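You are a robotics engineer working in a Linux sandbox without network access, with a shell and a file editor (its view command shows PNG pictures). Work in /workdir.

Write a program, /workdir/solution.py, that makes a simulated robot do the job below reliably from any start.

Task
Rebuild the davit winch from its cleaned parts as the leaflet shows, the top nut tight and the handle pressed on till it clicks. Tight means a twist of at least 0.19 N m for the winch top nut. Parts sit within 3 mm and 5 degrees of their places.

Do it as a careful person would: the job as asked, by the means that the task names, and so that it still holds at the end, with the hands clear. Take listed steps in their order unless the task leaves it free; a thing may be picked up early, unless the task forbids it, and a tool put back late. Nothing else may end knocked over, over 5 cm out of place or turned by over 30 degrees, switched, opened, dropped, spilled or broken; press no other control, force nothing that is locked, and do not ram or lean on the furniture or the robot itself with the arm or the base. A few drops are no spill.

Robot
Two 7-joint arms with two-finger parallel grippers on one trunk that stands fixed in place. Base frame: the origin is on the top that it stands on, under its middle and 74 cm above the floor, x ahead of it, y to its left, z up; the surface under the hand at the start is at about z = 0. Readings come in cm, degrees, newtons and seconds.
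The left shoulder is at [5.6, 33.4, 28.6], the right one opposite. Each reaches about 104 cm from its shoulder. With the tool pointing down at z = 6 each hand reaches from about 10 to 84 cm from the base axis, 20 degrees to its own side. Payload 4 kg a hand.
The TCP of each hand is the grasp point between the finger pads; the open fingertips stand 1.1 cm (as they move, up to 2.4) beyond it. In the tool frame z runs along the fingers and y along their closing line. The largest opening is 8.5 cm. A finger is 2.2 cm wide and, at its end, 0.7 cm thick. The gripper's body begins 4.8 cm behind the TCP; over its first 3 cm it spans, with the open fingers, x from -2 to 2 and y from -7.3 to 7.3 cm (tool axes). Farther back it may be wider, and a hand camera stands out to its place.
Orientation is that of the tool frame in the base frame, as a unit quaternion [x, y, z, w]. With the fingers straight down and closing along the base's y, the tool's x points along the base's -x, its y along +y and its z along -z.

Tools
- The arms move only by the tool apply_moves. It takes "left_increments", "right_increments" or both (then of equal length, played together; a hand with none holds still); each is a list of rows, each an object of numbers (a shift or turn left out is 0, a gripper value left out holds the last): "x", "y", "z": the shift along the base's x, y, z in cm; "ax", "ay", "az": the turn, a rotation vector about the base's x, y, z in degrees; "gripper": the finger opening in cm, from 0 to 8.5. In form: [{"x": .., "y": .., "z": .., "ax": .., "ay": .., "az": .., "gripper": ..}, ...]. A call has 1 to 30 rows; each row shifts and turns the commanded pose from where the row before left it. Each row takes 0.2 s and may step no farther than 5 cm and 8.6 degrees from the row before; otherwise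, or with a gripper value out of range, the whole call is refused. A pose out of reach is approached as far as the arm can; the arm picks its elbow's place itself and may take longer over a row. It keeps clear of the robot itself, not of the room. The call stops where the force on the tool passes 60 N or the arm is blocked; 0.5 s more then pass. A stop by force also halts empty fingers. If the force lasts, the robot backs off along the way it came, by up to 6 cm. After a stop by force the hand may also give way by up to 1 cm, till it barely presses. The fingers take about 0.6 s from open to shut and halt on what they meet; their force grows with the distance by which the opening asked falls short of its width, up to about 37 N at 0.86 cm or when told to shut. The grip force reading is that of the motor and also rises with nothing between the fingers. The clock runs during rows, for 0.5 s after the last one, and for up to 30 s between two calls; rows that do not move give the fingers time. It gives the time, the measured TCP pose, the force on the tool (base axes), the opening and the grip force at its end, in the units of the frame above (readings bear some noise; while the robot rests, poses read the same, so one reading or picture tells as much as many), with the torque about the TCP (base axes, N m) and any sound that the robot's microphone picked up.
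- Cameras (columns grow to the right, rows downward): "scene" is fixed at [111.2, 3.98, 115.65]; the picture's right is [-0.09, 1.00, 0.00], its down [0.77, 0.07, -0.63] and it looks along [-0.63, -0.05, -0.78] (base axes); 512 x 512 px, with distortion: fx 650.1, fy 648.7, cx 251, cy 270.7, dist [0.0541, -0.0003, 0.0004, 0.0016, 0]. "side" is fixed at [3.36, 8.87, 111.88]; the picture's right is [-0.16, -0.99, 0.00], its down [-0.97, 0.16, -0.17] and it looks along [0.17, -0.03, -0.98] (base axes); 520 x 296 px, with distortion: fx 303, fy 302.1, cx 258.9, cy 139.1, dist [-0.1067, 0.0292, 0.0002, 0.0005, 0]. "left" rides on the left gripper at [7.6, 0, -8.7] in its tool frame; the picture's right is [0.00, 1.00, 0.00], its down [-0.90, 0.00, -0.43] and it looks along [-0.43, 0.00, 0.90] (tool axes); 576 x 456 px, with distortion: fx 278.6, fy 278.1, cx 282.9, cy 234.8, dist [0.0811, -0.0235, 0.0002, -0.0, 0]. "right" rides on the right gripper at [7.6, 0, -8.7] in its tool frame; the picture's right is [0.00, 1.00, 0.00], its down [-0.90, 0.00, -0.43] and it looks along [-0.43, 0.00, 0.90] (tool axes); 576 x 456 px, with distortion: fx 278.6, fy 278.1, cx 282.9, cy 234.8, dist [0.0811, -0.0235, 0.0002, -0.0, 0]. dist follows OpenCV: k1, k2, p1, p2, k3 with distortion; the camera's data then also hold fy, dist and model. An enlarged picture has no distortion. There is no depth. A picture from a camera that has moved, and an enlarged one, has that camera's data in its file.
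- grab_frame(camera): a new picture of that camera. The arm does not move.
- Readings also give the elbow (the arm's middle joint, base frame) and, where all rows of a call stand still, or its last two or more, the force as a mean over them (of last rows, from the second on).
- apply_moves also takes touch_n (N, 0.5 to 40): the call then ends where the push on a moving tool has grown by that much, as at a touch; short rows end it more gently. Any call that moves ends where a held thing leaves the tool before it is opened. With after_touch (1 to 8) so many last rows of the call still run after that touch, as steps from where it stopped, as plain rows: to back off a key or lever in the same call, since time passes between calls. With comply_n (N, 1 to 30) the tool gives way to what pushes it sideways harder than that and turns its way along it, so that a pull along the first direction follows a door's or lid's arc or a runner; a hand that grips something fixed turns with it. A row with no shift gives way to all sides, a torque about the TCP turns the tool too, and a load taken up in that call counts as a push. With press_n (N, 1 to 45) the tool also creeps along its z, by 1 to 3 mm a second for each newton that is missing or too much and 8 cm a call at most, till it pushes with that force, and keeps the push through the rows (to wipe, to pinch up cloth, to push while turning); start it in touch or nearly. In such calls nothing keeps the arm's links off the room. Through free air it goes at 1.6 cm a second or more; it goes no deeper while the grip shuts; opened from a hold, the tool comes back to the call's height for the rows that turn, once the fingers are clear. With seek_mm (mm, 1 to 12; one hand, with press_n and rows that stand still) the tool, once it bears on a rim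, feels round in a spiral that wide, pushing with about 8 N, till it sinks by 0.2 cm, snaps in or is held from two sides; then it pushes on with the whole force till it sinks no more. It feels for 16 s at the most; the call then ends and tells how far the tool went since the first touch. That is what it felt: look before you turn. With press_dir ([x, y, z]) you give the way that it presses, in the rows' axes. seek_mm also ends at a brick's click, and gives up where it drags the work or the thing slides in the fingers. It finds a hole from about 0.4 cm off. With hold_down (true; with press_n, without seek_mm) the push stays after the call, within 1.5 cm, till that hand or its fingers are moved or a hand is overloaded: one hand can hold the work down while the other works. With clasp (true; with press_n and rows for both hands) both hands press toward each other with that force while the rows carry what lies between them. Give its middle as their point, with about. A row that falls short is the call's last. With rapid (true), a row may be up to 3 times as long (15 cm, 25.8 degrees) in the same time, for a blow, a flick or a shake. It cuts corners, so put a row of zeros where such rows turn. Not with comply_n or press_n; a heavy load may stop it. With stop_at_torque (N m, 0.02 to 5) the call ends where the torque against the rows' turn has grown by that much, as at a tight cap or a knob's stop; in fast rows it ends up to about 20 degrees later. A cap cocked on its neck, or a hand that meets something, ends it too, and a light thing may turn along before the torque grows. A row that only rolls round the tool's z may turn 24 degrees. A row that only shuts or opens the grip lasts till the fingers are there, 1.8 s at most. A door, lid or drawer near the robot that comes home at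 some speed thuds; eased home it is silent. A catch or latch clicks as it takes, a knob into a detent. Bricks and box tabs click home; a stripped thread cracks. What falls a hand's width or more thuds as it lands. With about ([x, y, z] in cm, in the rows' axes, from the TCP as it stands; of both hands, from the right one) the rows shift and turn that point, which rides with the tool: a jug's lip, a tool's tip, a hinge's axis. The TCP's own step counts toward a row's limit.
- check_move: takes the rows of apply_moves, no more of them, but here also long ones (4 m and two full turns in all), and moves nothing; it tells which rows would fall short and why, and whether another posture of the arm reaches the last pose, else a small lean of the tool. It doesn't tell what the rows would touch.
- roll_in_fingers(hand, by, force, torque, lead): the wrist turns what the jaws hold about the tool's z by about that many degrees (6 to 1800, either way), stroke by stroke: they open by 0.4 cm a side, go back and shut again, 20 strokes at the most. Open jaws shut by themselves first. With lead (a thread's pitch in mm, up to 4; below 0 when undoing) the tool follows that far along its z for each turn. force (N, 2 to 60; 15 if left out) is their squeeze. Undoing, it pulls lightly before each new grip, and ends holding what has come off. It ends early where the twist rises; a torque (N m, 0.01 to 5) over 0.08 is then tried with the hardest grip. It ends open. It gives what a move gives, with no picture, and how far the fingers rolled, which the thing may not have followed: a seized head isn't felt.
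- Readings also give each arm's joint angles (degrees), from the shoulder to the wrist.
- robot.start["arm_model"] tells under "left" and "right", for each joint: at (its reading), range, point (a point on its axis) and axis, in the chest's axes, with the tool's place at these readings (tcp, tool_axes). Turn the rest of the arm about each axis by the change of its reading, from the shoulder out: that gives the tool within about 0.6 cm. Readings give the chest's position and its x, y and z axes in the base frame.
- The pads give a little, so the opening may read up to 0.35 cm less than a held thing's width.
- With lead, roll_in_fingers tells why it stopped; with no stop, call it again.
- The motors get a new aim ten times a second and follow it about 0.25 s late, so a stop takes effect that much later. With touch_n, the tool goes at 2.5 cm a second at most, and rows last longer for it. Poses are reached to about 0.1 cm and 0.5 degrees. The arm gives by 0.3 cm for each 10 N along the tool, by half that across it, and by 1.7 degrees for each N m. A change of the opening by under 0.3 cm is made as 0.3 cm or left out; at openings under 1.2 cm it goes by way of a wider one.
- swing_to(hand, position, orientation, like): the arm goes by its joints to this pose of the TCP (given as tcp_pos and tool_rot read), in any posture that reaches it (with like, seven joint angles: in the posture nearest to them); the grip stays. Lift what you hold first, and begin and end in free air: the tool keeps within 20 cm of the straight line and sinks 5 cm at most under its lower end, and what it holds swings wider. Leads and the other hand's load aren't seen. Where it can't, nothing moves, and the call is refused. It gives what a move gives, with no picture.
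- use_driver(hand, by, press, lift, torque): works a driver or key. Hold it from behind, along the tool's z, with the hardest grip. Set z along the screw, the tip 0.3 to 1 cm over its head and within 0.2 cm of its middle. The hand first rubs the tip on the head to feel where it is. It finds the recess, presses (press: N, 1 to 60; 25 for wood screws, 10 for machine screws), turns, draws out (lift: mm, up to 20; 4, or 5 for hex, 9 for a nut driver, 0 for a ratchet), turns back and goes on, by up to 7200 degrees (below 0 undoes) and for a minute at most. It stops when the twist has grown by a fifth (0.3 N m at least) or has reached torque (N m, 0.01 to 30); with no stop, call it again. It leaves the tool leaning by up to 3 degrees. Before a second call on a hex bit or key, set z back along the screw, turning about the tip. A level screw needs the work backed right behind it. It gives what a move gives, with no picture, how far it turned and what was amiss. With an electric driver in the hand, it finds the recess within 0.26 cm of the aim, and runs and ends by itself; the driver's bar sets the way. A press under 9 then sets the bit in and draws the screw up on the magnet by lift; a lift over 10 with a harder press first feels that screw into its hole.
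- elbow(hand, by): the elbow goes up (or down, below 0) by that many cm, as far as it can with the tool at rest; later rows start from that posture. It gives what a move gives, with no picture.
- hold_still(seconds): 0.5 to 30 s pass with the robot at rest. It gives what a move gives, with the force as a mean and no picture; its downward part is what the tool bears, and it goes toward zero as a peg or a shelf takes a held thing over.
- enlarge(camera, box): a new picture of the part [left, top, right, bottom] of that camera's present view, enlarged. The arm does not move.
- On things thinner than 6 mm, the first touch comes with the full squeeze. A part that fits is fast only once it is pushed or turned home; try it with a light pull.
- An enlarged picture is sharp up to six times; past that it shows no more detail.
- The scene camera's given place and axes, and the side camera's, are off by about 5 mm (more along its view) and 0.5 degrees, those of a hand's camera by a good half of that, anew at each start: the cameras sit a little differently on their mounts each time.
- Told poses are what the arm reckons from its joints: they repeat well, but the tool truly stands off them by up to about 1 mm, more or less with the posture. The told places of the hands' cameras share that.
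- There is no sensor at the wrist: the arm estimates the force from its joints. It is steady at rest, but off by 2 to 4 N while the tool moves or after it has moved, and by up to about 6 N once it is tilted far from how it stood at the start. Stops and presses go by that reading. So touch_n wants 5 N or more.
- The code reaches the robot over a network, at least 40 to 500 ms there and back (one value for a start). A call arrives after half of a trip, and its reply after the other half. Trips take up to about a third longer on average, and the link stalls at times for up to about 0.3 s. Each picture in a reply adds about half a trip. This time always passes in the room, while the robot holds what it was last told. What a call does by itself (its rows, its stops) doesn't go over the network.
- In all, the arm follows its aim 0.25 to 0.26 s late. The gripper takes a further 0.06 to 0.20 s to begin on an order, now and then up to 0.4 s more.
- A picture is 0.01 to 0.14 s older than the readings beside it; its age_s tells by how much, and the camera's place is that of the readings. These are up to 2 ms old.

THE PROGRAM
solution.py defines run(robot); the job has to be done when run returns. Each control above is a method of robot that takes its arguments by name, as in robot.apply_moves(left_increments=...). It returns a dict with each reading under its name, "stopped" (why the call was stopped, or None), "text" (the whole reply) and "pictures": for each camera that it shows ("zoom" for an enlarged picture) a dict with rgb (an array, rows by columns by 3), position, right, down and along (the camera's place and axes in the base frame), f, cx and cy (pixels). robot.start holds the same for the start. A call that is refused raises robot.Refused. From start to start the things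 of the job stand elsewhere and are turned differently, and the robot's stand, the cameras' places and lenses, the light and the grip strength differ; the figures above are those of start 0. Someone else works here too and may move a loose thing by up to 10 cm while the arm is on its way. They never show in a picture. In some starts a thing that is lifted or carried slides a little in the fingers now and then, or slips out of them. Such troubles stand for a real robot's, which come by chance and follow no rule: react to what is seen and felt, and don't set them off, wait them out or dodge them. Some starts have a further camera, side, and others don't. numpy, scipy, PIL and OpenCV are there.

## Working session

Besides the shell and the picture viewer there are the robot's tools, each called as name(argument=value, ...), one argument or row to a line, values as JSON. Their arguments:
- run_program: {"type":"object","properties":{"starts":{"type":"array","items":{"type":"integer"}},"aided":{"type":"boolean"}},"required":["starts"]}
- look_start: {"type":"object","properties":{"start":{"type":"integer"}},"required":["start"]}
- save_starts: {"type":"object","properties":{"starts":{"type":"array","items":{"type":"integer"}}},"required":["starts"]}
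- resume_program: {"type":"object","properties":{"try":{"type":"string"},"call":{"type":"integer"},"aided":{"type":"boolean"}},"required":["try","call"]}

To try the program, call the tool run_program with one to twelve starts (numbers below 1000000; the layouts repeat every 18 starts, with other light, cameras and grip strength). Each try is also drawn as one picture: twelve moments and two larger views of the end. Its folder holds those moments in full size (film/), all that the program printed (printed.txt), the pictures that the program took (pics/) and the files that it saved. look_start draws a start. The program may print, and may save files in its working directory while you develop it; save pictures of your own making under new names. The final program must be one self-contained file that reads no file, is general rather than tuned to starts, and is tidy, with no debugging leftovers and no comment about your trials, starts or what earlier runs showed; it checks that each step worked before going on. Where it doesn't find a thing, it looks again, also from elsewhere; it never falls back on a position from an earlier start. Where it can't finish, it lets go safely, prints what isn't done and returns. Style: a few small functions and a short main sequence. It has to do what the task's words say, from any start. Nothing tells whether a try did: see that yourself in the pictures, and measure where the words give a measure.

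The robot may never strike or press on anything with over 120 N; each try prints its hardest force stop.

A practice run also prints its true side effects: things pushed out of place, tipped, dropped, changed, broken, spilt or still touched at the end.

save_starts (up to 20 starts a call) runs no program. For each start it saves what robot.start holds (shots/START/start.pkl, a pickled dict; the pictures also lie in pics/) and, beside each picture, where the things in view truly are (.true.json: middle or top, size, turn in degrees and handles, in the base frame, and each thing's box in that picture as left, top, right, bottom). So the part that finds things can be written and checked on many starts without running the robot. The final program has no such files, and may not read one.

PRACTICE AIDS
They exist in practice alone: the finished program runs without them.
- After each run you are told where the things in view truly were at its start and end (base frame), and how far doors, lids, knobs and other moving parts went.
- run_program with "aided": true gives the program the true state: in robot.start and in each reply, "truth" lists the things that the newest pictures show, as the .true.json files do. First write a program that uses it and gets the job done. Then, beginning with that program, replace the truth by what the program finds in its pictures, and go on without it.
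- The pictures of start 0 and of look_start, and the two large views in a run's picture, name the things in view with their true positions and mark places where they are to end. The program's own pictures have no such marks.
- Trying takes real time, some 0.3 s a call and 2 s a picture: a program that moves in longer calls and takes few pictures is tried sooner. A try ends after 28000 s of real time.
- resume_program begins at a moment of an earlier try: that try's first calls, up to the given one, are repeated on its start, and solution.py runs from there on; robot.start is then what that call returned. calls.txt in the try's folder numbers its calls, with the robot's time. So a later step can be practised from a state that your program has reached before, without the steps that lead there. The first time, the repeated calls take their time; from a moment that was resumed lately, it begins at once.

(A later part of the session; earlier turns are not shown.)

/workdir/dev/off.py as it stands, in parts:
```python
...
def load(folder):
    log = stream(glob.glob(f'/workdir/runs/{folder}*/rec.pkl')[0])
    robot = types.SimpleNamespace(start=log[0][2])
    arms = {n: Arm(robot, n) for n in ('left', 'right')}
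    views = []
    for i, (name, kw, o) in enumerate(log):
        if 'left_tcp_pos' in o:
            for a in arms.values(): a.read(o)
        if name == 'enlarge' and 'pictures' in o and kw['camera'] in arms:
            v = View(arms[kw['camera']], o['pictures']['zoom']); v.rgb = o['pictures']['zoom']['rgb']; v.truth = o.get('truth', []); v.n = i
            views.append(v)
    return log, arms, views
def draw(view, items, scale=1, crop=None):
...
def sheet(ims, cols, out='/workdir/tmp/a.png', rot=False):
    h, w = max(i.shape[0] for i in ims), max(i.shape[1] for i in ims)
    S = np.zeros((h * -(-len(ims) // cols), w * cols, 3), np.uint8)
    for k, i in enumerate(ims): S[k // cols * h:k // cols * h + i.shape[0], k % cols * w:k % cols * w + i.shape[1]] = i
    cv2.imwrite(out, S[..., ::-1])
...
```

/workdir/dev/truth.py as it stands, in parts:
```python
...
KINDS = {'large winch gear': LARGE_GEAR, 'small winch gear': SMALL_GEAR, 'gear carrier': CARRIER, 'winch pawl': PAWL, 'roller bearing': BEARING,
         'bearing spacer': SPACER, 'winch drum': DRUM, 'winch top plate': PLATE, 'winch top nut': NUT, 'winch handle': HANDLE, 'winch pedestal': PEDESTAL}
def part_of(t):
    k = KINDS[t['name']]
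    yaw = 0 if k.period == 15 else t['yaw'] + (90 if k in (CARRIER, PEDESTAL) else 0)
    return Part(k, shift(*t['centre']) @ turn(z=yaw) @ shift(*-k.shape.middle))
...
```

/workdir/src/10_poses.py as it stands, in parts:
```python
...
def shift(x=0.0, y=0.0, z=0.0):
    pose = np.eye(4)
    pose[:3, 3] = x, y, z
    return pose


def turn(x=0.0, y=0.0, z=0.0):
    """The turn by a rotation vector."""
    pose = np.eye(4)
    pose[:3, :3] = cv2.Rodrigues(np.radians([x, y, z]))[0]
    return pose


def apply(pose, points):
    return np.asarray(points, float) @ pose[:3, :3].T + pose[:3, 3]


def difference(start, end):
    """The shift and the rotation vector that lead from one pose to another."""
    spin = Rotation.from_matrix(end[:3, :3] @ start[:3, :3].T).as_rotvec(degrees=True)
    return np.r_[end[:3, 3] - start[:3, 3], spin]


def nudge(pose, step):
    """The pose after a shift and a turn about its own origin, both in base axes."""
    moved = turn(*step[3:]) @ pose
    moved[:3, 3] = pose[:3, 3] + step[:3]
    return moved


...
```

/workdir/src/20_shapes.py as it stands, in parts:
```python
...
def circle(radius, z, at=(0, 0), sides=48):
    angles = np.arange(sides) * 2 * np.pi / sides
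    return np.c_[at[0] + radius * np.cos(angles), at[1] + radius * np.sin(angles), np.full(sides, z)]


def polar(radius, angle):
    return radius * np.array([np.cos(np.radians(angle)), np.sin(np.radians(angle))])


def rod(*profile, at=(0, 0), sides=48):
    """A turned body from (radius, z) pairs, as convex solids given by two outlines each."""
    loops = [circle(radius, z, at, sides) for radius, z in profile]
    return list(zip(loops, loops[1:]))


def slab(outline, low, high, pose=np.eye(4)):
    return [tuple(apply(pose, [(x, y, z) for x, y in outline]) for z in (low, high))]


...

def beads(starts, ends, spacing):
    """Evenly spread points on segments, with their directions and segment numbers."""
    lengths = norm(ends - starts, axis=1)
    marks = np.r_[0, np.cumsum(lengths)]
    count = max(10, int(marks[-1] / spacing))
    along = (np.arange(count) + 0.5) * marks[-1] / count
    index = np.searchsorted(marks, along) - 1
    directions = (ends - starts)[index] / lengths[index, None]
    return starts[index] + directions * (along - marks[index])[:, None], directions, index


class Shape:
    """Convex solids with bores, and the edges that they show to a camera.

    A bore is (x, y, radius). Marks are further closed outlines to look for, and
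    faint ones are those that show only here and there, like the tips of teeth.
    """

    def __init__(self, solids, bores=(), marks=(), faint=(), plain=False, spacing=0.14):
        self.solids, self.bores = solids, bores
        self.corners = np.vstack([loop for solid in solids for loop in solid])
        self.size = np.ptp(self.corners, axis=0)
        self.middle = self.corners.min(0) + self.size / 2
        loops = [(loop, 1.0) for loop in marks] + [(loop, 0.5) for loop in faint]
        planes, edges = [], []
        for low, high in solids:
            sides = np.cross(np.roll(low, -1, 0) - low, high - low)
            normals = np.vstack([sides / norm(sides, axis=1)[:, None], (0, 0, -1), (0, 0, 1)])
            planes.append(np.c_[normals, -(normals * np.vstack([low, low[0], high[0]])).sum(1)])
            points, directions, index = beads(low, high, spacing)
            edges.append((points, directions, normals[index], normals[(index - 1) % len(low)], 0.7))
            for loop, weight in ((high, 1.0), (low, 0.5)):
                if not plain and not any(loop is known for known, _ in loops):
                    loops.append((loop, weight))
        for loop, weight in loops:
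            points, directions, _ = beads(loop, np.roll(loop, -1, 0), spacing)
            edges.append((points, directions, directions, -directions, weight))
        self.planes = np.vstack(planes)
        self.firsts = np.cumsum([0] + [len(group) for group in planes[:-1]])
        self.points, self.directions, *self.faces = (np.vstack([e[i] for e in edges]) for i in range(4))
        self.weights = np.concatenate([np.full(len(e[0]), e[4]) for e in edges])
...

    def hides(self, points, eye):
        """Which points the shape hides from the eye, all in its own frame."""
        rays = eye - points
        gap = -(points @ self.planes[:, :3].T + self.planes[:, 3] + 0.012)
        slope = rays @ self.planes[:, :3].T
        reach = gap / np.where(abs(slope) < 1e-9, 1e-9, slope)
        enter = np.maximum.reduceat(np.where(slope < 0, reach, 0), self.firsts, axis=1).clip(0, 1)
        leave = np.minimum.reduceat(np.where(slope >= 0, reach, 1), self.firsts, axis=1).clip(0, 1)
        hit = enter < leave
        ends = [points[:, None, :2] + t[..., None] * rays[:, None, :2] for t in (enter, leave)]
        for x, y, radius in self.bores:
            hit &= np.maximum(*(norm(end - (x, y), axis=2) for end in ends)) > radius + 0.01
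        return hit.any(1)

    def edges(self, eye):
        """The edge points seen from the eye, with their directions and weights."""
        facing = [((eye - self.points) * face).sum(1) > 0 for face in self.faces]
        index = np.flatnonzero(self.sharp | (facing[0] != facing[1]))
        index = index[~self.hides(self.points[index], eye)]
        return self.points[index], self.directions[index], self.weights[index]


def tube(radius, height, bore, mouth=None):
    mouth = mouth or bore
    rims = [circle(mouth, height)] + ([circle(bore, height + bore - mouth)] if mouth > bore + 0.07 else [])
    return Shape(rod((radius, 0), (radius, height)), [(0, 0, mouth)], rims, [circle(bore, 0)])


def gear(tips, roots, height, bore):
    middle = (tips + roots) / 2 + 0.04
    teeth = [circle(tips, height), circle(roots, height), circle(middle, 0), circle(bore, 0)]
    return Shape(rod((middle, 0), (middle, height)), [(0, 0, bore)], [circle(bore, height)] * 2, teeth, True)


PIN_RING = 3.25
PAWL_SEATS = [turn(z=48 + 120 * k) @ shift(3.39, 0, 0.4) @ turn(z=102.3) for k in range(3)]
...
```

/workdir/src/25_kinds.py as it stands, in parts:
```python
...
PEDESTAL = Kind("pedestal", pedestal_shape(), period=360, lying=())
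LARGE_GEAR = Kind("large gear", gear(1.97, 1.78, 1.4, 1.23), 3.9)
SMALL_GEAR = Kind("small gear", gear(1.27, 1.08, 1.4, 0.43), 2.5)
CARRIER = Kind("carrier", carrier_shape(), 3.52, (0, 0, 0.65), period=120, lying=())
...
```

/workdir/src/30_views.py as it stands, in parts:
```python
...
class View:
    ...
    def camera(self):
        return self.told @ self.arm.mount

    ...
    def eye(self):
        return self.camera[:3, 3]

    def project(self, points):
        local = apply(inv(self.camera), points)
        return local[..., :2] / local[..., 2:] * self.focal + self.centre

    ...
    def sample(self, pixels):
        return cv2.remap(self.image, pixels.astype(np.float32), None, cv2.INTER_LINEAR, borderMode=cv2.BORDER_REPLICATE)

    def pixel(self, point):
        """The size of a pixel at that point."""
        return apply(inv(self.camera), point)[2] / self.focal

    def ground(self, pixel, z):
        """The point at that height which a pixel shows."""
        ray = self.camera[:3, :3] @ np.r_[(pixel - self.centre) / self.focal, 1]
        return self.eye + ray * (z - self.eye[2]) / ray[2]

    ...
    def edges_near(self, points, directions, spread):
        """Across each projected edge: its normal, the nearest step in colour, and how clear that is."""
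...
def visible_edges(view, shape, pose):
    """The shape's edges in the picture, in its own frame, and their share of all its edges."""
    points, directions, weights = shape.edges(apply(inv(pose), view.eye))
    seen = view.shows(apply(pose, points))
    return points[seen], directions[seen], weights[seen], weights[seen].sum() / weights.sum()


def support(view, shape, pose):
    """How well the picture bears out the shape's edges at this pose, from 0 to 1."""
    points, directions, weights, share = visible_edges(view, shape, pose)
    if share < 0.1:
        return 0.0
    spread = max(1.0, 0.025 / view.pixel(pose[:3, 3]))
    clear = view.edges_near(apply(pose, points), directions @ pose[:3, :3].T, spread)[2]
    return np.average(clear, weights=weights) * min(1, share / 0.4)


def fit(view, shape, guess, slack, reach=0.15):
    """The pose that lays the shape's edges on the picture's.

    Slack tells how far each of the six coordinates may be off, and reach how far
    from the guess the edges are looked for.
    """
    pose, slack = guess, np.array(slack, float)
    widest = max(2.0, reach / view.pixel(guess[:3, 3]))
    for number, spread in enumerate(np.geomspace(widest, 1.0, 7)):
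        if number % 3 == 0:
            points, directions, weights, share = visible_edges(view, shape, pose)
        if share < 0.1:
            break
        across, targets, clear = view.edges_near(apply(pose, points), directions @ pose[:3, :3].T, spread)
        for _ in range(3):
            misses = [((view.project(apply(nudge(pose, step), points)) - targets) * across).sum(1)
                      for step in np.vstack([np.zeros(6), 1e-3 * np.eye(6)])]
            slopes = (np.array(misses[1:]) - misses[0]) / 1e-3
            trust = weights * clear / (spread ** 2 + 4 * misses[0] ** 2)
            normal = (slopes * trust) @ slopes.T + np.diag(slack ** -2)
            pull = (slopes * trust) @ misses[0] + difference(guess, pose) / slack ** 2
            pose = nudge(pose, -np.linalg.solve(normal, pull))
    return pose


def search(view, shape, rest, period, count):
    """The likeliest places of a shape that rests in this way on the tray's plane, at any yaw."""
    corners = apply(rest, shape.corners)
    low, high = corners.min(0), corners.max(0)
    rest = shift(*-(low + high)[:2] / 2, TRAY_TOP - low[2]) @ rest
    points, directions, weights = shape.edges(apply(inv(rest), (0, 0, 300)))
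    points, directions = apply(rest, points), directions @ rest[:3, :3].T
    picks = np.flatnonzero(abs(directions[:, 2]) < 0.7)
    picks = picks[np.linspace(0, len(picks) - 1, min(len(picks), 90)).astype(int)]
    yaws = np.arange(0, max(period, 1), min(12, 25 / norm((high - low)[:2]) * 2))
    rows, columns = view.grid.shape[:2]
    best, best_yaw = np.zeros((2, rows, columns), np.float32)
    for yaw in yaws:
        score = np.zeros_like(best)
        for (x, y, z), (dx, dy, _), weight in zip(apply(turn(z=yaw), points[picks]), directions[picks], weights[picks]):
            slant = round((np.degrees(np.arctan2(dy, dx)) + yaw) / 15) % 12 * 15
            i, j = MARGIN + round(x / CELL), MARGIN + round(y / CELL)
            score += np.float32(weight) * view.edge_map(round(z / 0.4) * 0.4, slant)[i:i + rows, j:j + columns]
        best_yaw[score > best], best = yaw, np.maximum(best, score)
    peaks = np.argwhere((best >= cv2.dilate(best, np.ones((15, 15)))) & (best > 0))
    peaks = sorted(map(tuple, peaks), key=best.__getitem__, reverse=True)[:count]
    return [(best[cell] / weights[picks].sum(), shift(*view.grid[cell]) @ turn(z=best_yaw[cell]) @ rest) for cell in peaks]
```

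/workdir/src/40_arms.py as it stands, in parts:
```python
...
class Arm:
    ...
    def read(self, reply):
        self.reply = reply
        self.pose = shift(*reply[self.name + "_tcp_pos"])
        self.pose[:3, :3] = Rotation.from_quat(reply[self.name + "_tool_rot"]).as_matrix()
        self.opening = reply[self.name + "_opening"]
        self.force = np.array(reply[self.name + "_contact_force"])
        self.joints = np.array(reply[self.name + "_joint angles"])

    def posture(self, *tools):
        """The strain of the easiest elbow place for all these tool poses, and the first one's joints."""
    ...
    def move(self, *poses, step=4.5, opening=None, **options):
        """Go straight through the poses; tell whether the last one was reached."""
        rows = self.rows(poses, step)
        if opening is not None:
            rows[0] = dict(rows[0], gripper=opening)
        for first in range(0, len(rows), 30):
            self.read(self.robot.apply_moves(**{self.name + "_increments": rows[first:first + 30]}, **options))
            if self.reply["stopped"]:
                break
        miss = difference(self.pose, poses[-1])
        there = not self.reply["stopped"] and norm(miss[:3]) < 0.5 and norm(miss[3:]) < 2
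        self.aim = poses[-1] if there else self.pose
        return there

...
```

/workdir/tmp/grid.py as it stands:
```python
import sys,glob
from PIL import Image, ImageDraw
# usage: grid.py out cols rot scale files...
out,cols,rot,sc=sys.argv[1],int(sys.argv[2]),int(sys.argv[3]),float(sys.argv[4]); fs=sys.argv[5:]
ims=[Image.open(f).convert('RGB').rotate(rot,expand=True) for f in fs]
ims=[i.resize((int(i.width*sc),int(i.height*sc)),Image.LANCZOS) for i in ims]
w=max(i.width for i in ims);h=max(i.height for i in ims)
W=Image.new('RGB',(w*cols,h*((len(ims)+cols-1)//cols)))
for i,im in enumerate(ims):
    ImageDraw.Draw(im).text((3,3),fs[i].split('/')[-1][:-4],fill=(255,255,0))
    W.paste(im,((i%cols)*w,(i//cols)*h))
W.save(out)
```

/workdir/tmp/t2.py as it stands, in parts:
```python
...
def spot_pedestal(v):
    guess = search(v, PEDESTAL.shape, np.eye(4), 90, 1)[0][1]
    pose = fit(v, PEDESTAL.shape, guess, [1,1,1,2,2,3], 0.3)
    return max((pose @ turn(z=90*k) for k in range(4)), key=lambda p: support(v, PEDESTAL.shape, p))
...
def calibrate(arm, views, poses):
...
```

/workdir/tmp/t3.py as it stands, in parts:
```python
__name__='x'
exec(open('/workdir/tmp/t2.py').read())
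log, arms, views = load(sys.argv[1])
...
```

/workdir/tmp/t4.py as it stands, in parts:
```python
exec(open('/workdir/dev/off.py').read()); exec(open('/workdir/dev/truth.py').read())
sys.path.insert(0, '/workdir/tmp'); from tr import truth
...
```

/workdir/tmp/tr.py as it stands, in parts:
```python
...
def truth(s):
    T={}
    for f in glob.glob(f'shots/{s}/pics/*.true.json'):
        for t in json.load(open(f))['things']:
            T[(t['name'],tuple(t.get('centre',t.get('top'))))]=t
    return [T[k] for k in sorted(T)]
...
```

View /workdir/runs/010_start13/film.png

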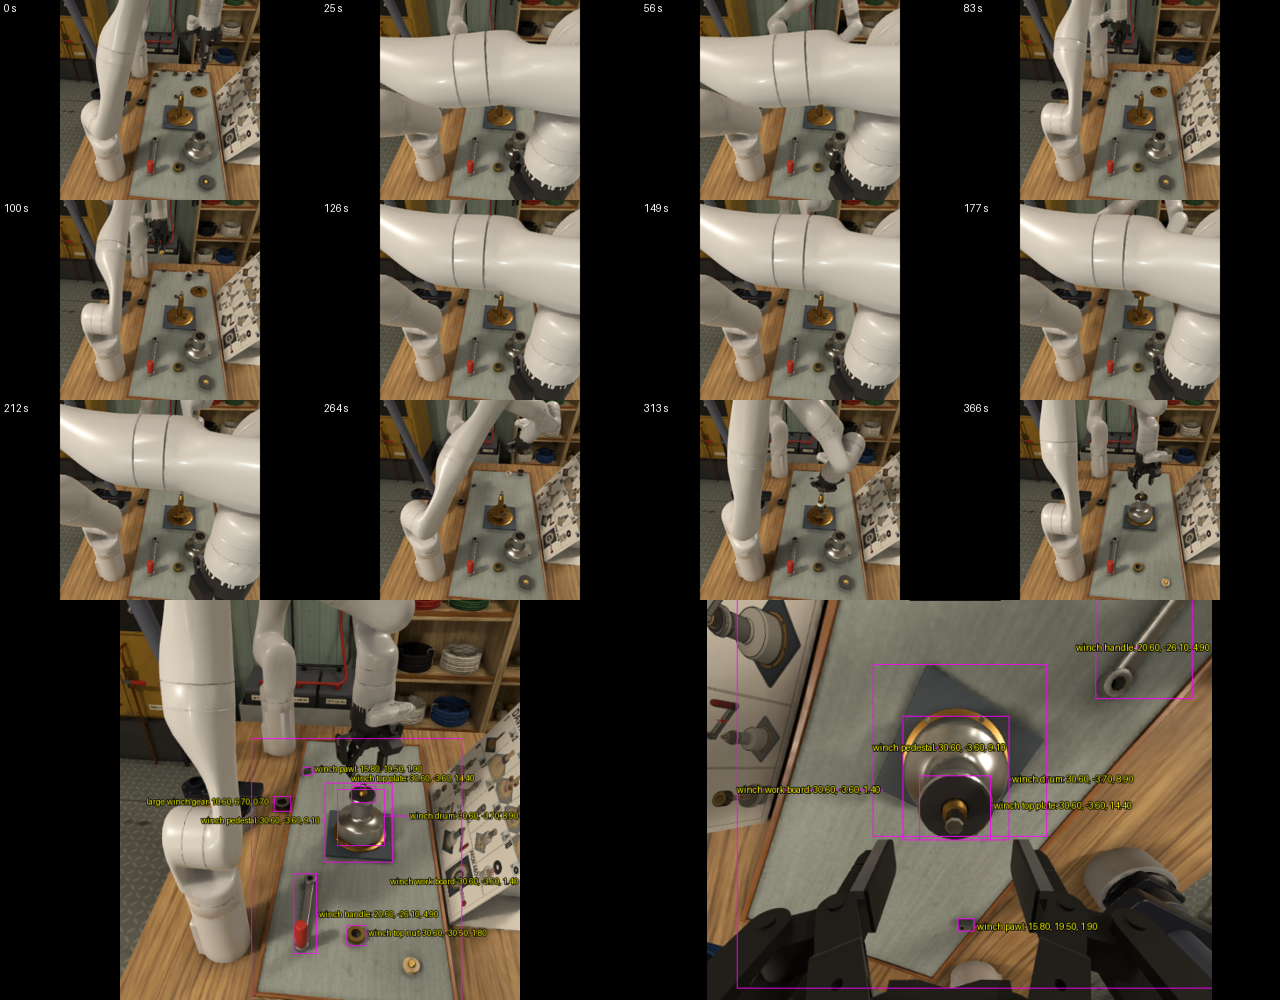

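```bash
cd /workdir && cat > tmp/t5.py <<'EOF'
exec(open('/workdir/dev/off.py').read())
log, arms, views = load(sys.argv[1])
def pose(o, n):
    p = shift(*o[n + '_tcp_pos']); p[:3, :3] = Rotation.from_quat(o[n + '_tool_rot']).as_matrix(); return p
cmd = {n: pose(log[0][2], n) for n in arms}; last = dict(cmd)
np.set_printoptions(precision=2, suppress=True, linewidth=200)
for i, (name, kw, o) in enumerate(log[1:], 1):
    n = 'left' if 'left_increments' in kw or kw.get('hand') == 'left' or kw.get('camera') == 'left' else 'right'
    show = any(int(a) <= i <= int(b) for a, b in (r.split('-') for r in sys.argv[2:]))
    if 'left_tcp_pos' not in o:
        if show: print(i, name, o.get('refused', o.get('text', ''))[:260].replace('\n', ' '))
        continue
    want = last[n]
    for r in kw.get(n + '_increments', []):
        want = nudge(want, np.array([r.get(k, 0) for k in ('x','y','z','ax','ay','az')], float))
    p = pose(o, n)
    if show: print(i, name[:5], n[0], len(kw.get(n + '_increments', [])), f"t{o['t']:.1f}", p[:3, 3], 'err', difference(want, p), 'F', np.array(o[n + '_contact_force']), 'J', np.round(o[n + '_joint angles']).astype(int), (o['stopped'] or '')[:60])
    last[n] = p
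EOF
python3 tmp/t5.py 010_start13 15-30 66-72; python3 tmp/t5.py 010_start3 56-70; python3 tmp/grid.py tmp/a.png 3 0 0.8 runs/010_start13/pics/0{26,30,69}_zoom.png
```

```text
15 apply l 30 t50.0 [27.85 29.34 22.34] err [-0.24 -0.13  0.12 -0.3   0.11 -0.01] F [ 1.1  0.1 -0.3] J [ 27  -6  16 129   2  57 129] 
16 apply l 11 t53.2 [27.62 32.39  9.06] err [ 0.03 -0.02 -0.05  0.19  0.09 -0.22] F [ 0.9 -0.6  2.2] J [-14  39 -10 115  -1  64 169] 
17 check_move every row is in reach
18 enlarge 5.07 times; it has an f, cx and cy of its own
19 apply l 1 t54.6 [27.6  32.4   6.54] err [-0.02  0.01 -0.02 -0.13 -0.11  0.14] F [1.1 0.1 2.9] J [-17  43 -15 115   3  60 165] 
20 apply l 5 t56.2 [27.64 32.35  4.08] err [ 0.04 -0.05  0.04  0.12 -0.09 -0.03] F [2.  0.  1.7] J [-21  48 -22 115   9  57 159] 
21 apply l 1 t57.3 [27.63 32.4   4.09] err [-0.01  0.05  0.01  0.    0.    0.  ] F [2.5 0.  1.6] J [-21  48 -21 115   9  57 159] 
22 apply l 2 t58.4 [27.59 32.37  7.15] err [-0.04 -0.03  0.06  0.    0.    0.  ] F [ 0.1 -1.2 -1. ] J [-22  44 -23 115   7  62 159] 
23 apply l 4 t59.8 [27.63 32.4  22.17] err [ 0.04  0.03  0.01  0.09 -0.14 -0.15] F [ 0.8 -0.7 -0.7] J [-27  26 -29 107   1  86 161] 
24 apply l 13 t63.1 [33.91 -3.71  9.55] err [-0.04 -0.05 -0.18  0.09  0.4  -0.  ] F [0.7 0.2 1.3] J [ 23  59 -31  71   0  82 133] 
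25 check_move every row is in reach
26 enlarge 2.16 times; it has an f, cx and cy of its own
27 apply l 1 t64.5 [33.86 -3.73  8.87] err [-0.02 -0.02  0.04 -0.16 -0.45 -0.09] F [ 0.4 -0.2  1.9] J [ 23  60 -31  72   0  80 134] 
28 apply l 6 t66.0 [33.85 -3.68  8.36] err [-0.01  0.05  2.42  0.    0.    0.  ] F [ 0.4 -0.1  1.7] J [ 23  60 -31  72   0  80 134] stopped in row 4 (left hand): the force on the tool changed 
29 apply l 1 t67.1 [33.85 -3.68  8.36] err [0. 0. 0. 0. 0. 0.] F [ 0.5 -0.2  1.9] J [ 23  60 -31  72   0  80 134] 
30 apply l 4 t68.7 [33.87 -3.72 22.1 ] err [ 0.02 -0.04  0.1   0.04 -0.11  0.11] F [0.4 0.2 0.2] J [ 22  50 -35  65  -3  95 129] 
66 apply l 30 t148.6 [25.45 -1.78 22.01] err [ 0.06 -0.09 -0.02 -0.14 -0.02 -0.24] F [0.  1.6 0.6] J [ 42  20 -25 102  10  60 -76] 
67 apply l 14 t152.1 [28.44 -7.14  9.4 ] err [ 0.05  0.04 -0.01 -0.06 -0.17  0.03] F [ 0.4  1.  -0.2] J [  81   54   -3   81   37   80 -148] 
68 check_move every row is in reach
69 enlarge 2.16 times; it has an f, cx and cy of its own
70 apply l 1 t153.5 [28.45 -7.17  8.67] err [ 0.05 -0.01 -0.03  0.19  0.36  0.22] F [1.1 1.3 0.4] J [  81   55   -3   81   37   80 -148] 
71 apply l 6 t155.0 [28.28 -7.15  7.96] err [-0.17  0.02  2.23 -0.1  -0.04 -0.04] F [-0.4 -0.5  0.2] J [  81   55   -3   81   37   79 -148] stopped in row 4 (left hand): the force on the tool changed 
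72 apply l 1 t156.2 [28.38 -7.16  7.97] err [ 0.1  -0.01  0.01 -0.07  0.02 -0.18] F [-0.4 -1.2  0.2] J [  81   55   -3   81   37   79 -148] 
56 apply r 5 t124.3 [29.99 37.36  3.76] err [-0.02  0.04 -0.11 -0.13  0.06 -0.03] F [ 0.7 -0.4  0.4] J [  74   62  -15   86  115   41 -134] 
57 apply r 1 t125.7 [29.99 37.37  3.81] err [0.   0.01 0.05 0.   0.   0.  ] F [ 0.9 -0.5  0.6] J [  74   62  -15   86  115   41 -134] 
58 apply r 3 t127.1 [30.03 37.32  6.84] err [ 0.04 -0.05  0.03  0.    0.    0.  ] F [ 1.4 -0.2  0.2] J [  74   59  -16   87  111   40 -129] 
59 apply r 4 t128.7 [30.07 37.31 22.05] err [ 0.04 -0.01 -0.02 -0.1   0.12  0.07] F [-0.1 -1.3 -1.5] J [  71   44  -21   84   87   41 -101] 
60 apply r 30 t131.8 [30.   37.18 21.95] err [-3.43 32.02  8.38  6.79 48.08 99.89] F [ 0.  -0.8 -0.2] J [ 72  70 -44   5  48  98 -29] 
61 apply r 1 t132.9 [29.99 37.16 17.79] err [-0.01 -0.02  0.08  0.04 -0.11 -0.  ] F [ 0.1 -0.3 -1. ] J [ 66  68 -45  22  47  88 -37] 
62 apply r 3 t134.2 [29.91 36.91 23.29] err [-0.08 -0.25 -4.71  0.11  0.04  0.01] F [-0.1 -0.7 -0.8] J [ 73  70 -43   1  47 100 -28] 
63 swing_to it found no way there; nothing movedTraceback (most recent call last):
  File "/workdir/tmp/grid.py", line 5, in <module>
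    ims=[Image.open(f).convert('RGB').rotate(rot,expand=True) for f in fs]
         ~~~~~~~~~~^^^
    fp = builtins.open(filename, "rb")
FileNotFoundError: [Errno 2] No such file or directory: 'runs/010_start13/pics/026_zoom.png'
```

```bash
cd /workdir && python3 - <<'EOF'
exec(open('/workdir/dev/off.py').read())
log, arms, views = load('010_start13')
import json
ims=[]
for s in (13, 8):
    im = cv2.imread(f'shots/{s}/pics/000_scene.png')[..., ::-1]
    d = json.load(open(f'shots/{s}/pics/000_scene.json'))
    ims.append(im)
f = sorted(glob.glob('runs/010_start13/film/*.png')); print(f[-4:])
ims.append(cv2.imread(f[0])[..., ::-1])
sheet(ims, 3)
for i in (16, 24, 67):
    o = log[i][2]; a = arms['left']; a.read(o); print(a.joints, a.posture(a.pose))
for i in (56, 59):
    o = load('010_start3')[0][i][2]; a = arms['right']; a.read(o); print(a.joints, a.posture(a.pose))
print(log[0][2]['arm_model']['left']['range'])
EOF
```

```text
['runs/010_start13/film/08_212s.png', 'runs/010_start13/film/09_264s.png', 'runs/010_start13/film/10_313s.png', 'runs/010_start13/film/11_366s.png']
[-13.7  39.2 -10.4 114.6  -0.7  64.2 168.9] (np.float64(0.2617993877991494), array([-35.183,  46.473, -43.215, 114.805,  17.131,  67.4  , 144.94 ]))
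[ 23.1  59.3 -31.   71.   -0.5  81.7 133.3] (np.float64(0.0642852306671224), array([ 37.909,  54.976,  -0.   ,  71.864, -22.523,  85.277, 150.379]))
[  81.    54.1   -3.3   81.    37.    80.4 -147.7] (np.float64(0.002728686474761981), array([  82.983,   53.951,   -0.   ,   81.126,   34.821,   79.35 , -146.108]))
[  73.9   62.   -15.3   86.4  114.6   41.1 -133.5] (np.float64(0.0), array([  82.853,   60.544,   -0.   ,   86.883,  111.649,   31.545, -140.549]))
[  70.7   44.3  -20.9   83.6   87.2   41.  -101.3] (np.float64(0.0), array([ 82.696,  42.137,  -0.   ,  84.24 ,  75.215,  29.941, -98.538]))
[[-175.0, 175.0], [-126.0, 126.0], [-175.0, 175.0], [2.0, 145.0], [-175.0, 175.0], [-117.0, 117.0], [-175.0, 175.0]]
```

View /workdir/tmp/a.png

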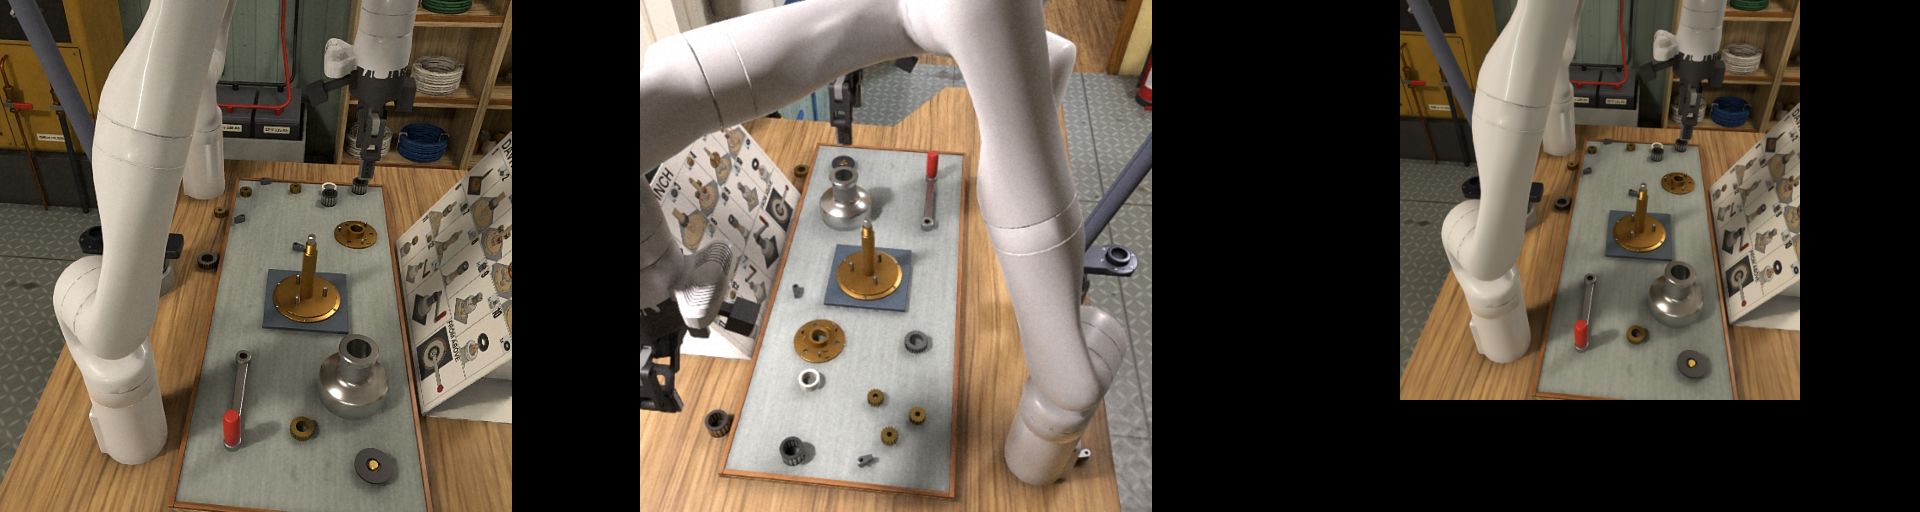

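```bash
cd /workdir && python3 - <<'EOF'
s = open('/workdir/src/30_views.py').read()
s = s.replace("yaws = np.arange(0, max(period, 1), min(12, 25 / norm((high - low)[:2]) * 2))", "yaws = np.arange(0, period, min(15, 50 / norm((high - low)[:2])))")
open('/workdir/src/30_views.py', 'w').write(s)
EOF
cat > tmp/t6.py <<'EOF'
__name__='x'
exec(open('/workdir/tmp/t2.py').read()); exec(open('/workdir/dev/truth.py').read())
import collections
res = collections.defaultdict(lambda: ([], []))
for run in sys.argv[1:]:
    log, arms, views = load(run)
    for k in (0, 7):
        vs = views[k+1:k+4]; x, rms = calibrate(vs[0].arm, vs, [spot_pedestal(v) for v in vs])
    T = {(t['name'], tuple(t['centre'])): t for v in views for t in v.truth if t['name'] in KINDS}.values()
    for i in (0, 4, 5, 6, 12, 13):
        v = views[i]; t0 = time.time()
        for kind in list(KINDS.values())[:-1]:
            for j, rest in enumerate((np.eye(4),) + kind.lying):
                period = (kind.period if kind.period > 15 else 1) if j == 0 else (180 if kind.period == 15 else 360)
                for sc, g in search(v, kind.shape, rest, period, 4):
                    if sc < 0.1: continue
                    p = fit(v, kind.shape, g, [1, 1, 1, 1, 1, 10], 0.15); sp = support(v, kind.shape, p)
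                    m = apply(p, kind.shape.middle)
                    near = min(T, key=lambda t: norm(np.subtract(t['centre'], m)[:2])); d = norm(np.subtract(near['centre'], m)[:2])
                    ok = KINDS[near['name']] is kind and d < 1 and (near['tilt'] > 45) == (j > 0)
                    res[kind.name, j][0 if ok else 1].append((round(float(sp), 2), round(float(sc), 2), KINDS[near['name']].name[:7] if d < max(near['size'][:2]) / 2 + .5 and not ok else ''))
        print(round(time.time() - t0), end=' ')
print()
for k, (a, b) in res.items():
    f = lambda L: ' '.join(f'{x:.2f}/{y:.2f}{z}'.replace('0.', '.') for x, y, z in L)
    print(k, 'TRUE', f(sorted(a)[:6]), '| FALSE on part', f([x for x in sorted(b)[::-1] if x[2]][:3]), '| bg', f([x for x in sorted(b)[::-1] if not x[2]][:3]))
EOF
python3 tmp/t6.py 009_start18 009_start19 009_start20
```

```text
6 8 8 6 7 6 6 7 7 6 7 6 6 8 8 6 7 6 
('large gear', 0) TRUE .56/.32 .63/.36 .66/.47 .72/.53 | FALSE on part .65/.68spacer .64/.70spacer .64/.59bearing | bg .42/.29 .39/.30 .37/.32
('large gear', 1) TRUE  | FALSE on part .62/.52bearing .61/.64handle .60/.64handle | bg .84/.63 .84/.63 .82/.60
('small gear', 0) TRUE .32/.28 .46/.29 .48/.50 .50/.43 .51/.41 .51/.44 | FALSE on part .56/.45carrier .54/.48carrier .52/.39bearing | bg .58/.45 .46/.32 .42/.23
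('small gear', 1) TRUE  | FALSE on part .64/.64pedesta .62/.65pedesta .62/.58handle | bg .80/.57 .79/.57 .79/.56
('carrier', 0) TRUE .69/.55 .70/.54 .71/.54 .72/.56 .77/.55 .79/.56 | FALSE on part .32/.26spacer .25/.24spacer .25/.24spacer | bg .33/.23 .30/.14 .29/.16
('pawl', 0) TRUE .67/.37 .69/.39 .69/.42 .70/.50 .71/.47 .73/.45 | FALSE on part .55/.33drum .50/.42pawl .49/.42pedesta | bg .61/.45 .47/.44 .47/.43
('pawl', 1) TRUE  | FALSE on part .74/.63handle .71/.67handle .68/.60pedesta | bg .60/.59 .59/.75 .58/.63
('bearing', 0) TRUE .67/.60 .70/.59 .70/.61 .71/.61 .74/.58 .77/.55 | FALSE on part .84/.71spacer .81/.71spacer .80/.71spacer | bg .49/.30 .42/.32 .41/.34
('bearing', 1) TRUE  | FALSE on part .72/.42handle .61/.41handle .54/.43bearing | bg .68/.57 .66/.43 .64/.44
('spacer', 0) TRUE .69/.78 .69/.82 .77/.78 | FALSE on part .68/.61carrier .64/.60carrier .61/.58carrier | bg .46/.23 .41/.34 .38/.28
('spacer', 1) TRUE  | FALSE on part .65/.65handle .55/.56handle .54/.46bearing | bg .48/.69 .46/.62 .46/.58
('drum', 0) TRUE .59/.20 .59/.29 .66/.52 .66/.56 | FALSE on part .30/.22pedesta .30/.22pedesta .29/.21pedesta | bg .29/.27 .24/.20 .24/.17
('top plate', 0) TRUE .82/.65 .86/.68 .87/.63 | FALSE on part .58/.31drum .55/.29drum .43/.41top nut | bg .49/.23 .47/.42 .43/.32
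('top nut', 0) TRUE .80/.63 .81/.64 .86/.59 | FALSE on part .67/.64spacer .66/.62spacer .65/.62spacer | bg .52/.35 .46/.33 .45/.33
('top nut', 1) TRUE  | FALSE on part .59/.59pedesta .58/.48handle .57/.65pedesta | bg .90/.71 .81/.56 .80/.56
('handle', 0) TRUE .62/.57 .70/.58 .73/.55 | FALSE on part .43/.37handle .38/.37handle .34/.37handle | bg .53/.47 .49/.40 .47/.45
('handle', 1) TRUE  | FALSE on part .37/.47pawl .37/.43handle .36/.50handle | bg .48/.48 .46/.59 .46/.48
('handle', 2) TRUE  | FALSE on part .42/.53handle .42/.47handle .39/.54handle | bg .47/.58 .46/.60 .44/.60
```

```bash
cd /workdir && python3 - <<'EOF'
exec(open('/workdir/dev/off.py').read())
log, arms, views = load('010_start13')
log2, arms2, views2 = load('010_start3')
print([v.n for v in views], [v.n for v in views2])
vs = [views2[6], views2[7], views[6], views[7], views[18], views[19], views[24], views[25]]
sheet([cv2.resize(v.rgb, None, fx=.8, fy=.8, interpolation=cv2.INTER_AREA) for v in vs], 4)
EOF
```

```text
[3, 5, 7, 10, 12, 14, 18, 26, 31, 39, 51, 56, 60, 69, 74, 78, 86, 91, 95, 104, 109, 114, 122, 127, 130, 138, 143, 146, 154, 159, 162, 170, 175, 178, 186, 191, 194, 202, 207] [3, 5, 7, 10, 12, 14, 17, 25, 30, 34, 42, 47, 54]
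```

View /workdir/tmp/a.png

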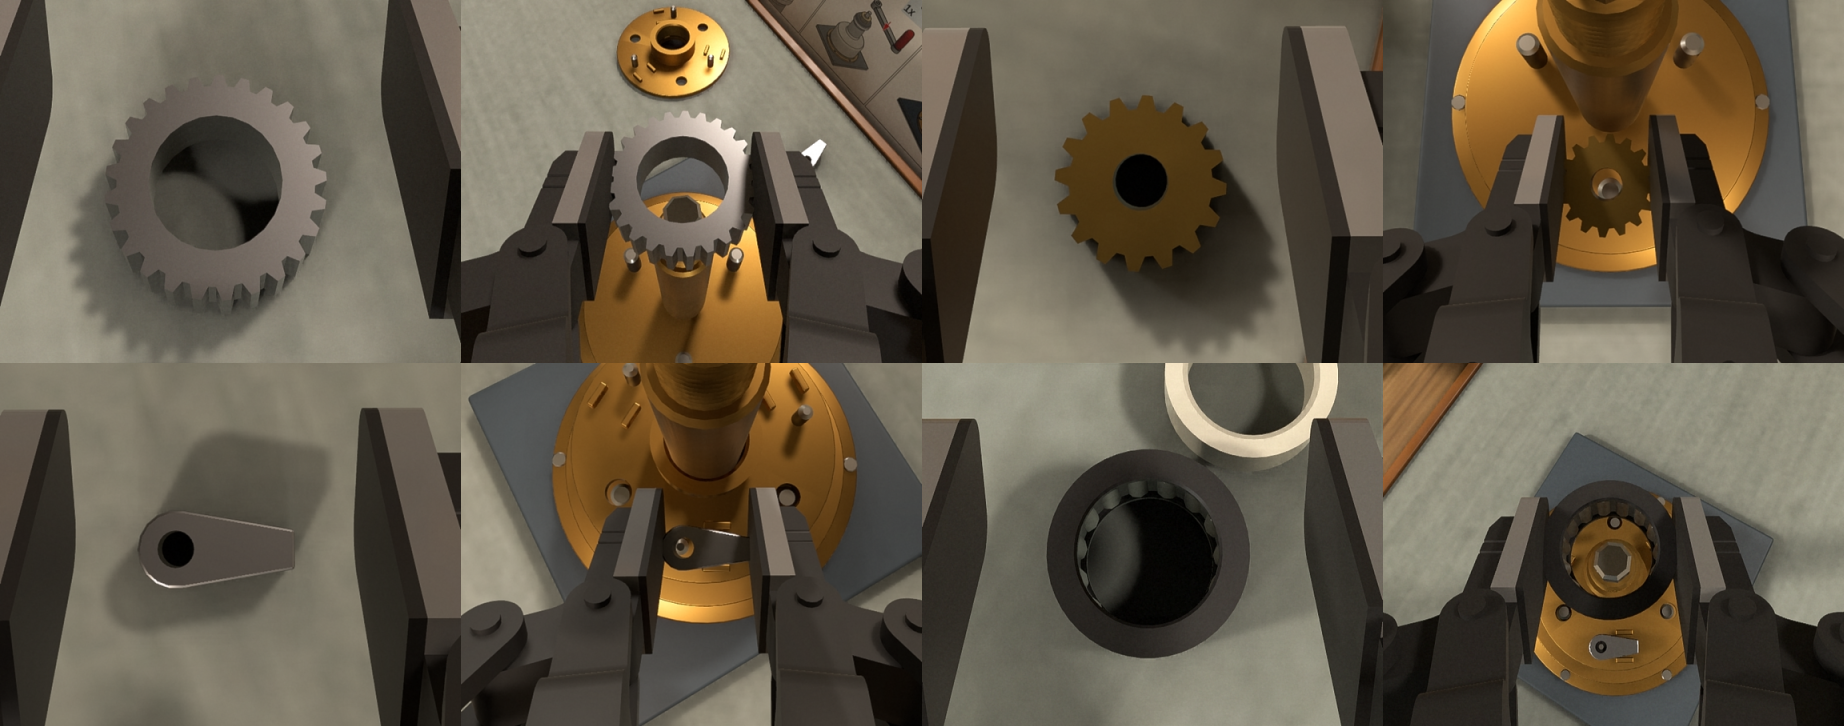

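```bash
cd /workdir && python3 - <<'EOF'
s = open('/workdir/src/20_shapes.py').read()
a, b = s.index('def beads('), s.index('    def hides(')
s = s[:a] + '''def beads(starts, ends, spacing):
    """Evenly spread points on segments, with their directions, segment numbers and true spacing."""
    lengths = norm(ends - starts, axis=1)
    marks = np.r_[0, np.cumsum(lengths)]
    count = max(10, int(marks[-1] / spacing))
    along = (np.arange(count) + 0.5) * marks[-1] / count
    index = np.searchsorted(marks, along) - 1
    directions = (ends - starts)[index] / lengths[index, None]
    return starts[index] + directions * (along - marks[index])[:, None], directions, index, marks[-1] / count


class Shape:
    """Convex solids with bores, and the edges that they show to a camera.

    A bore is (x, y, radius). Marks are further closed outlines to look for, and faint ones
    those that show less well. Of a plain shape's outlines only these two sorts count.
    """

    def __init__(self, solids, bores=(), marks=(), faint=(), plain=False, spacing=0.14):
        self.solids, self.bores = solids, bores
        self.corners = np.vstack([loop for solid in solids for loop in solid])
        self.size = np.ptp(self.corners, axis=0)
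        self.middle = self.corners.min(0) + self.size / 2
        loops = [(loop, 1.0) for loop in marks] + [(loop, 0.5) for loop in faint]
        planes, edges = [], []
        for low, high in solids:
            sides = np.cross(np.roll(low, -1, 0) - low, high - low)
            normals = np.vstack([sides / norm(sides, axis=1)[:, None], (0, 0, -1), (0, 0, 1)])
            planes.append(np.c_[normals, -(normals * np.vstack([low, low[0], high[0]])).sum(1)])
            points, directions, index, gap = beads(low, high, 2 * spacing)
            edges.append((points, directions, normals[index], normals[(index - 1) % len(low)], 0.5 * gap))
            for loop, weight in ((high, 1.0), (low, 0.5)):
                if not plain and not any(loop is known for known, _ in loops):
                    loops.append((loop, weight))
        for loop, weight in loops:
            points, directions, _, gap = beads(loop, np.roll(loop, -1, 0), spacing)
            edges.append((points, directions, directions, -directions, weight * gap))
        self.planes = np.vstack(planes)
        self.firsts = np.cumsum([0] + [len(group) for group in planes[:-1]])
        self.points, self.directions, *self.faces = (np.vstack([e[i] for e in edges]) for i in range(4))
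        self.weights = np.concatenate([np.full(len(e[0]), e[4]) for e in edges])
        self.sharp = (self.faces[0] * self.faces[1]).sum(1) < 0.8
        self.cloud = self.points[np.unique(np.round(self.points / 0.3), axis=0, return_index=True)[1]]

''' + s[b:]
a, b = s.index('    def edges(self'), s.index('def tube(')
s = s[:a] + '''    def edges(self, eye):
        """The edge points seen from the eye, with their directions and the lengths that they count for."""
        rays = (eye - self.points) / norm(eye - self.points, axis=1)[:, None]
        facing = [(rays * face).sum(1) > 0 for face in self.faces]
        breadth = 1 - (rays * self.directions).sum(1) ** 2
        index = np.flatnonzero((self.sharp | (facing[0] != facing[1])) & (breadth > 0.05))
        index = index[~self.hides(self.points[index], eye)]
        return self.points[index], self.directions[index], (self.weights * breadth)[index]


''' + s[b:]
a, b = s.index('def gear('), s.index('PIN_RING =')
s = s[:a] + '''def gear(tips, roots, bore, count, height=1.4, TA=0.12, TB=0.26):
    flanks = (roots, -TB), (tips, -TA), (tips, TA), (roots, TB)
    teeth = [slab([polar(radius, (k + part) * 360 / count) for radius, part in flanks], 0, height)[0] for k in range(count)]
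    low, high = map(np.vstack, zip(*teeth))
    return Shape(rod((roots, 0), (roots, height), sides=24) + teeth, [(0, 0, bore)],
                 [high, circle(bore, height)], [low, circle(bore, 0)], True, 0.1)


''' + s[b:]
open('/workdir/src/20_shapes.py', 'w').write(s)

s = open('/workdir/src/30_views.py').read()
a, b = s.index('def support('), s.index('def fit(')
s = s[:a] + '''def support(view, shape, pose):
    """How well the picture bears out the shape's edges in all directions, from 0 to 1, and their length."""
    points, directions, weights, share = visible_edges(view, shape, pose)
    if share < 0.1:
        return 0.0, 0.0
    spread = max(1.0, 0.025 / view.pixel(pose[:3, 3]))
    across, _, clear = view.edges_near(apply(pose, points), directions @ pose[:3, :3].T, spread)
    mean = np.average(clear, weights=weights)
    bias = abs(np.average((clear - mean) * (across @ (1, 1j)) ** 2, weights=weights))
    return (mean - bias) * min(1, share / 0.4), weights.sum()


''' + s[b:]
s = s.replace("trust = weights * clear /", "trust = 7 * weights * clear /")
open('/workdir/src/30_views.py', 'w').write(s)
s = open('/workdir/src/25_kinds.py').read()
s = s.replace("gear(1.97, 1.78, 1.4, 1.23)", "gear(1.97, 1.78, 1.23, 25)").replace("gear(1.27, 1.08, 1.4, 0.43)", "gear(1.27, 1.08, 0.43, 16)")
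open('/workdir/src/25_kinds.py', 'w').write(s)
EOF
cat > tmp/t7.py <<'EOF'
exec(open('/workdir/dev/off.py').read()); exec(open('/workdir/dev/truth.py').read())
from scipy.optimize import minimize
_, a1, v1 = load('010_start13'); _, a2, v2 = load('010_start3')
def getmount(run):
    L = [l for l in open(glob.glob(f'/workdir/runs/{run}/log.txt')[0]) if l.startswith('calib')]
    return [nudge(np.eye(4), np.array(l.split('[')[1].split(']')[0].split(), float)[:6]) for l in L]
a1['right'].mount, a1['left'].mount = getmount('010_start13'); a2['right'].mount, a2['left'].mount = getmount('010_start3')
for v, name, x0, n in ((v2[6], 'large winch gear', [1.97, 1.78, 1.23, .12, .26], 25), (v1[6], 'small winch gear', [1.27, 1.08, .43, .12, .26], 16), (v1[9], 'small winch gear', [1.27, 1.08, .43, .12, .26], 16)):
    c = v.ground((288, 228), 2)
    t = min((t for t in v.truth if t['name'] == name), key=lambda t: norm(t['centre'] - c)); g = part_of(t).pose
    sh = gear(*x0[:3], n); t0 = time.time()
    ps = [fit(v, sh, g @ turn(z=k * 120 / n), [1, 1, .01, .3, .3, 10], .15) for k in range(3)]
    print([round(support(v, sh, p)[0], 2) for p in ps], time.time() - t0)
    p = max(ps, key=lambda p: support(v, sh, p)[0])
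    r = minimize(lambda x: -support(v, gear(*x[:3], n, 1.4, *x[3:]), p)[0], x0, method='Nelder-Mead', options=dict(maxfev=120, initial_simplex=np.vstack([x0, x0 + .02 * np.eye(5)])))
    print(r.x, r.fun)
EOF
python3 tmp/t7.py
```

```text
[np.float64(0.38), np.float64(0.37), np.float64(0.36)] 0.16660451889038086
[1.963 1.84  1.226 0.073 0.254] -0.5365163517514938
[np.float64(0.37), np.float64(0.4), np.float64(0.41)] 0.06770014762878418
[1.252 1.121 0.425 0.115 0.282] -0.5559457614526067
[np.float64(0.41), np.float64(0.42), np.float64(0.33)] 0.07070565223693848
[1.254 1.125 0.432 0.101 0.267] -0.578630696020706
```

```bash
cd /workdir && cat >> tmp/t7.py <<'EOF'
ims = []
for v, name, x0, n in ((v2[6], 'large winch gear', [1.963, 1.84, 1.226, .073, .254], 25), (v1[6], 'small winch gear', [1.252, 1.121, .425, .115, .28], 16)):
    c = v.ground((288, 228), 2)
    t = min((t for t in v.truth if t['name'] == name), key=lambda t: norm(t['centre'] - c)); g = part_of(t).pose
    sh = gear(*x0[:3], n, 1.4, *x0[3:])
    p = max([fit(v, sh, g @ turn(z=k * 120 / n), [1, 1, .01, .3, .3, 10], .15) for k in range(3)], key=lambda p: support(v, sh, p)[0])
    ims.append(draw(v, [(sh, p)], 2)[130:830, 200:900])
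    a = np.arange(720) / 2; r = (x0[0] + x0[1]) / 2
    prof = v.sample(v.project(apply(p, np.c_[r * np.cos(np.radians(a)), r * np.sin(np.radians(a)), np.full(720, 1.4)]))[None])[0]
    print(np.argsort(-abs(np.fft.rfft(prof, axis=0)).sum(1)[8:40])[:3] + 8)
sheet(ims, 2)
EOF
sed -i 's/^    r = minimize/    continue\n    r = minimize/' tmp/t7.py; python3 tmp/t7.py
```

```text
[np.float64(0.38), np.float64(0.37), np.float64(0.36)] 0.16797900199890137
[np.float64(0.37), np.float64(0.4), np.float64(0.41)] 0.06757616996765137
[np.float64(0.41), np.float64(0.42), np.float64(0.33)] 0.07113933563232422
[25 24 26]
[16 15 17]
```

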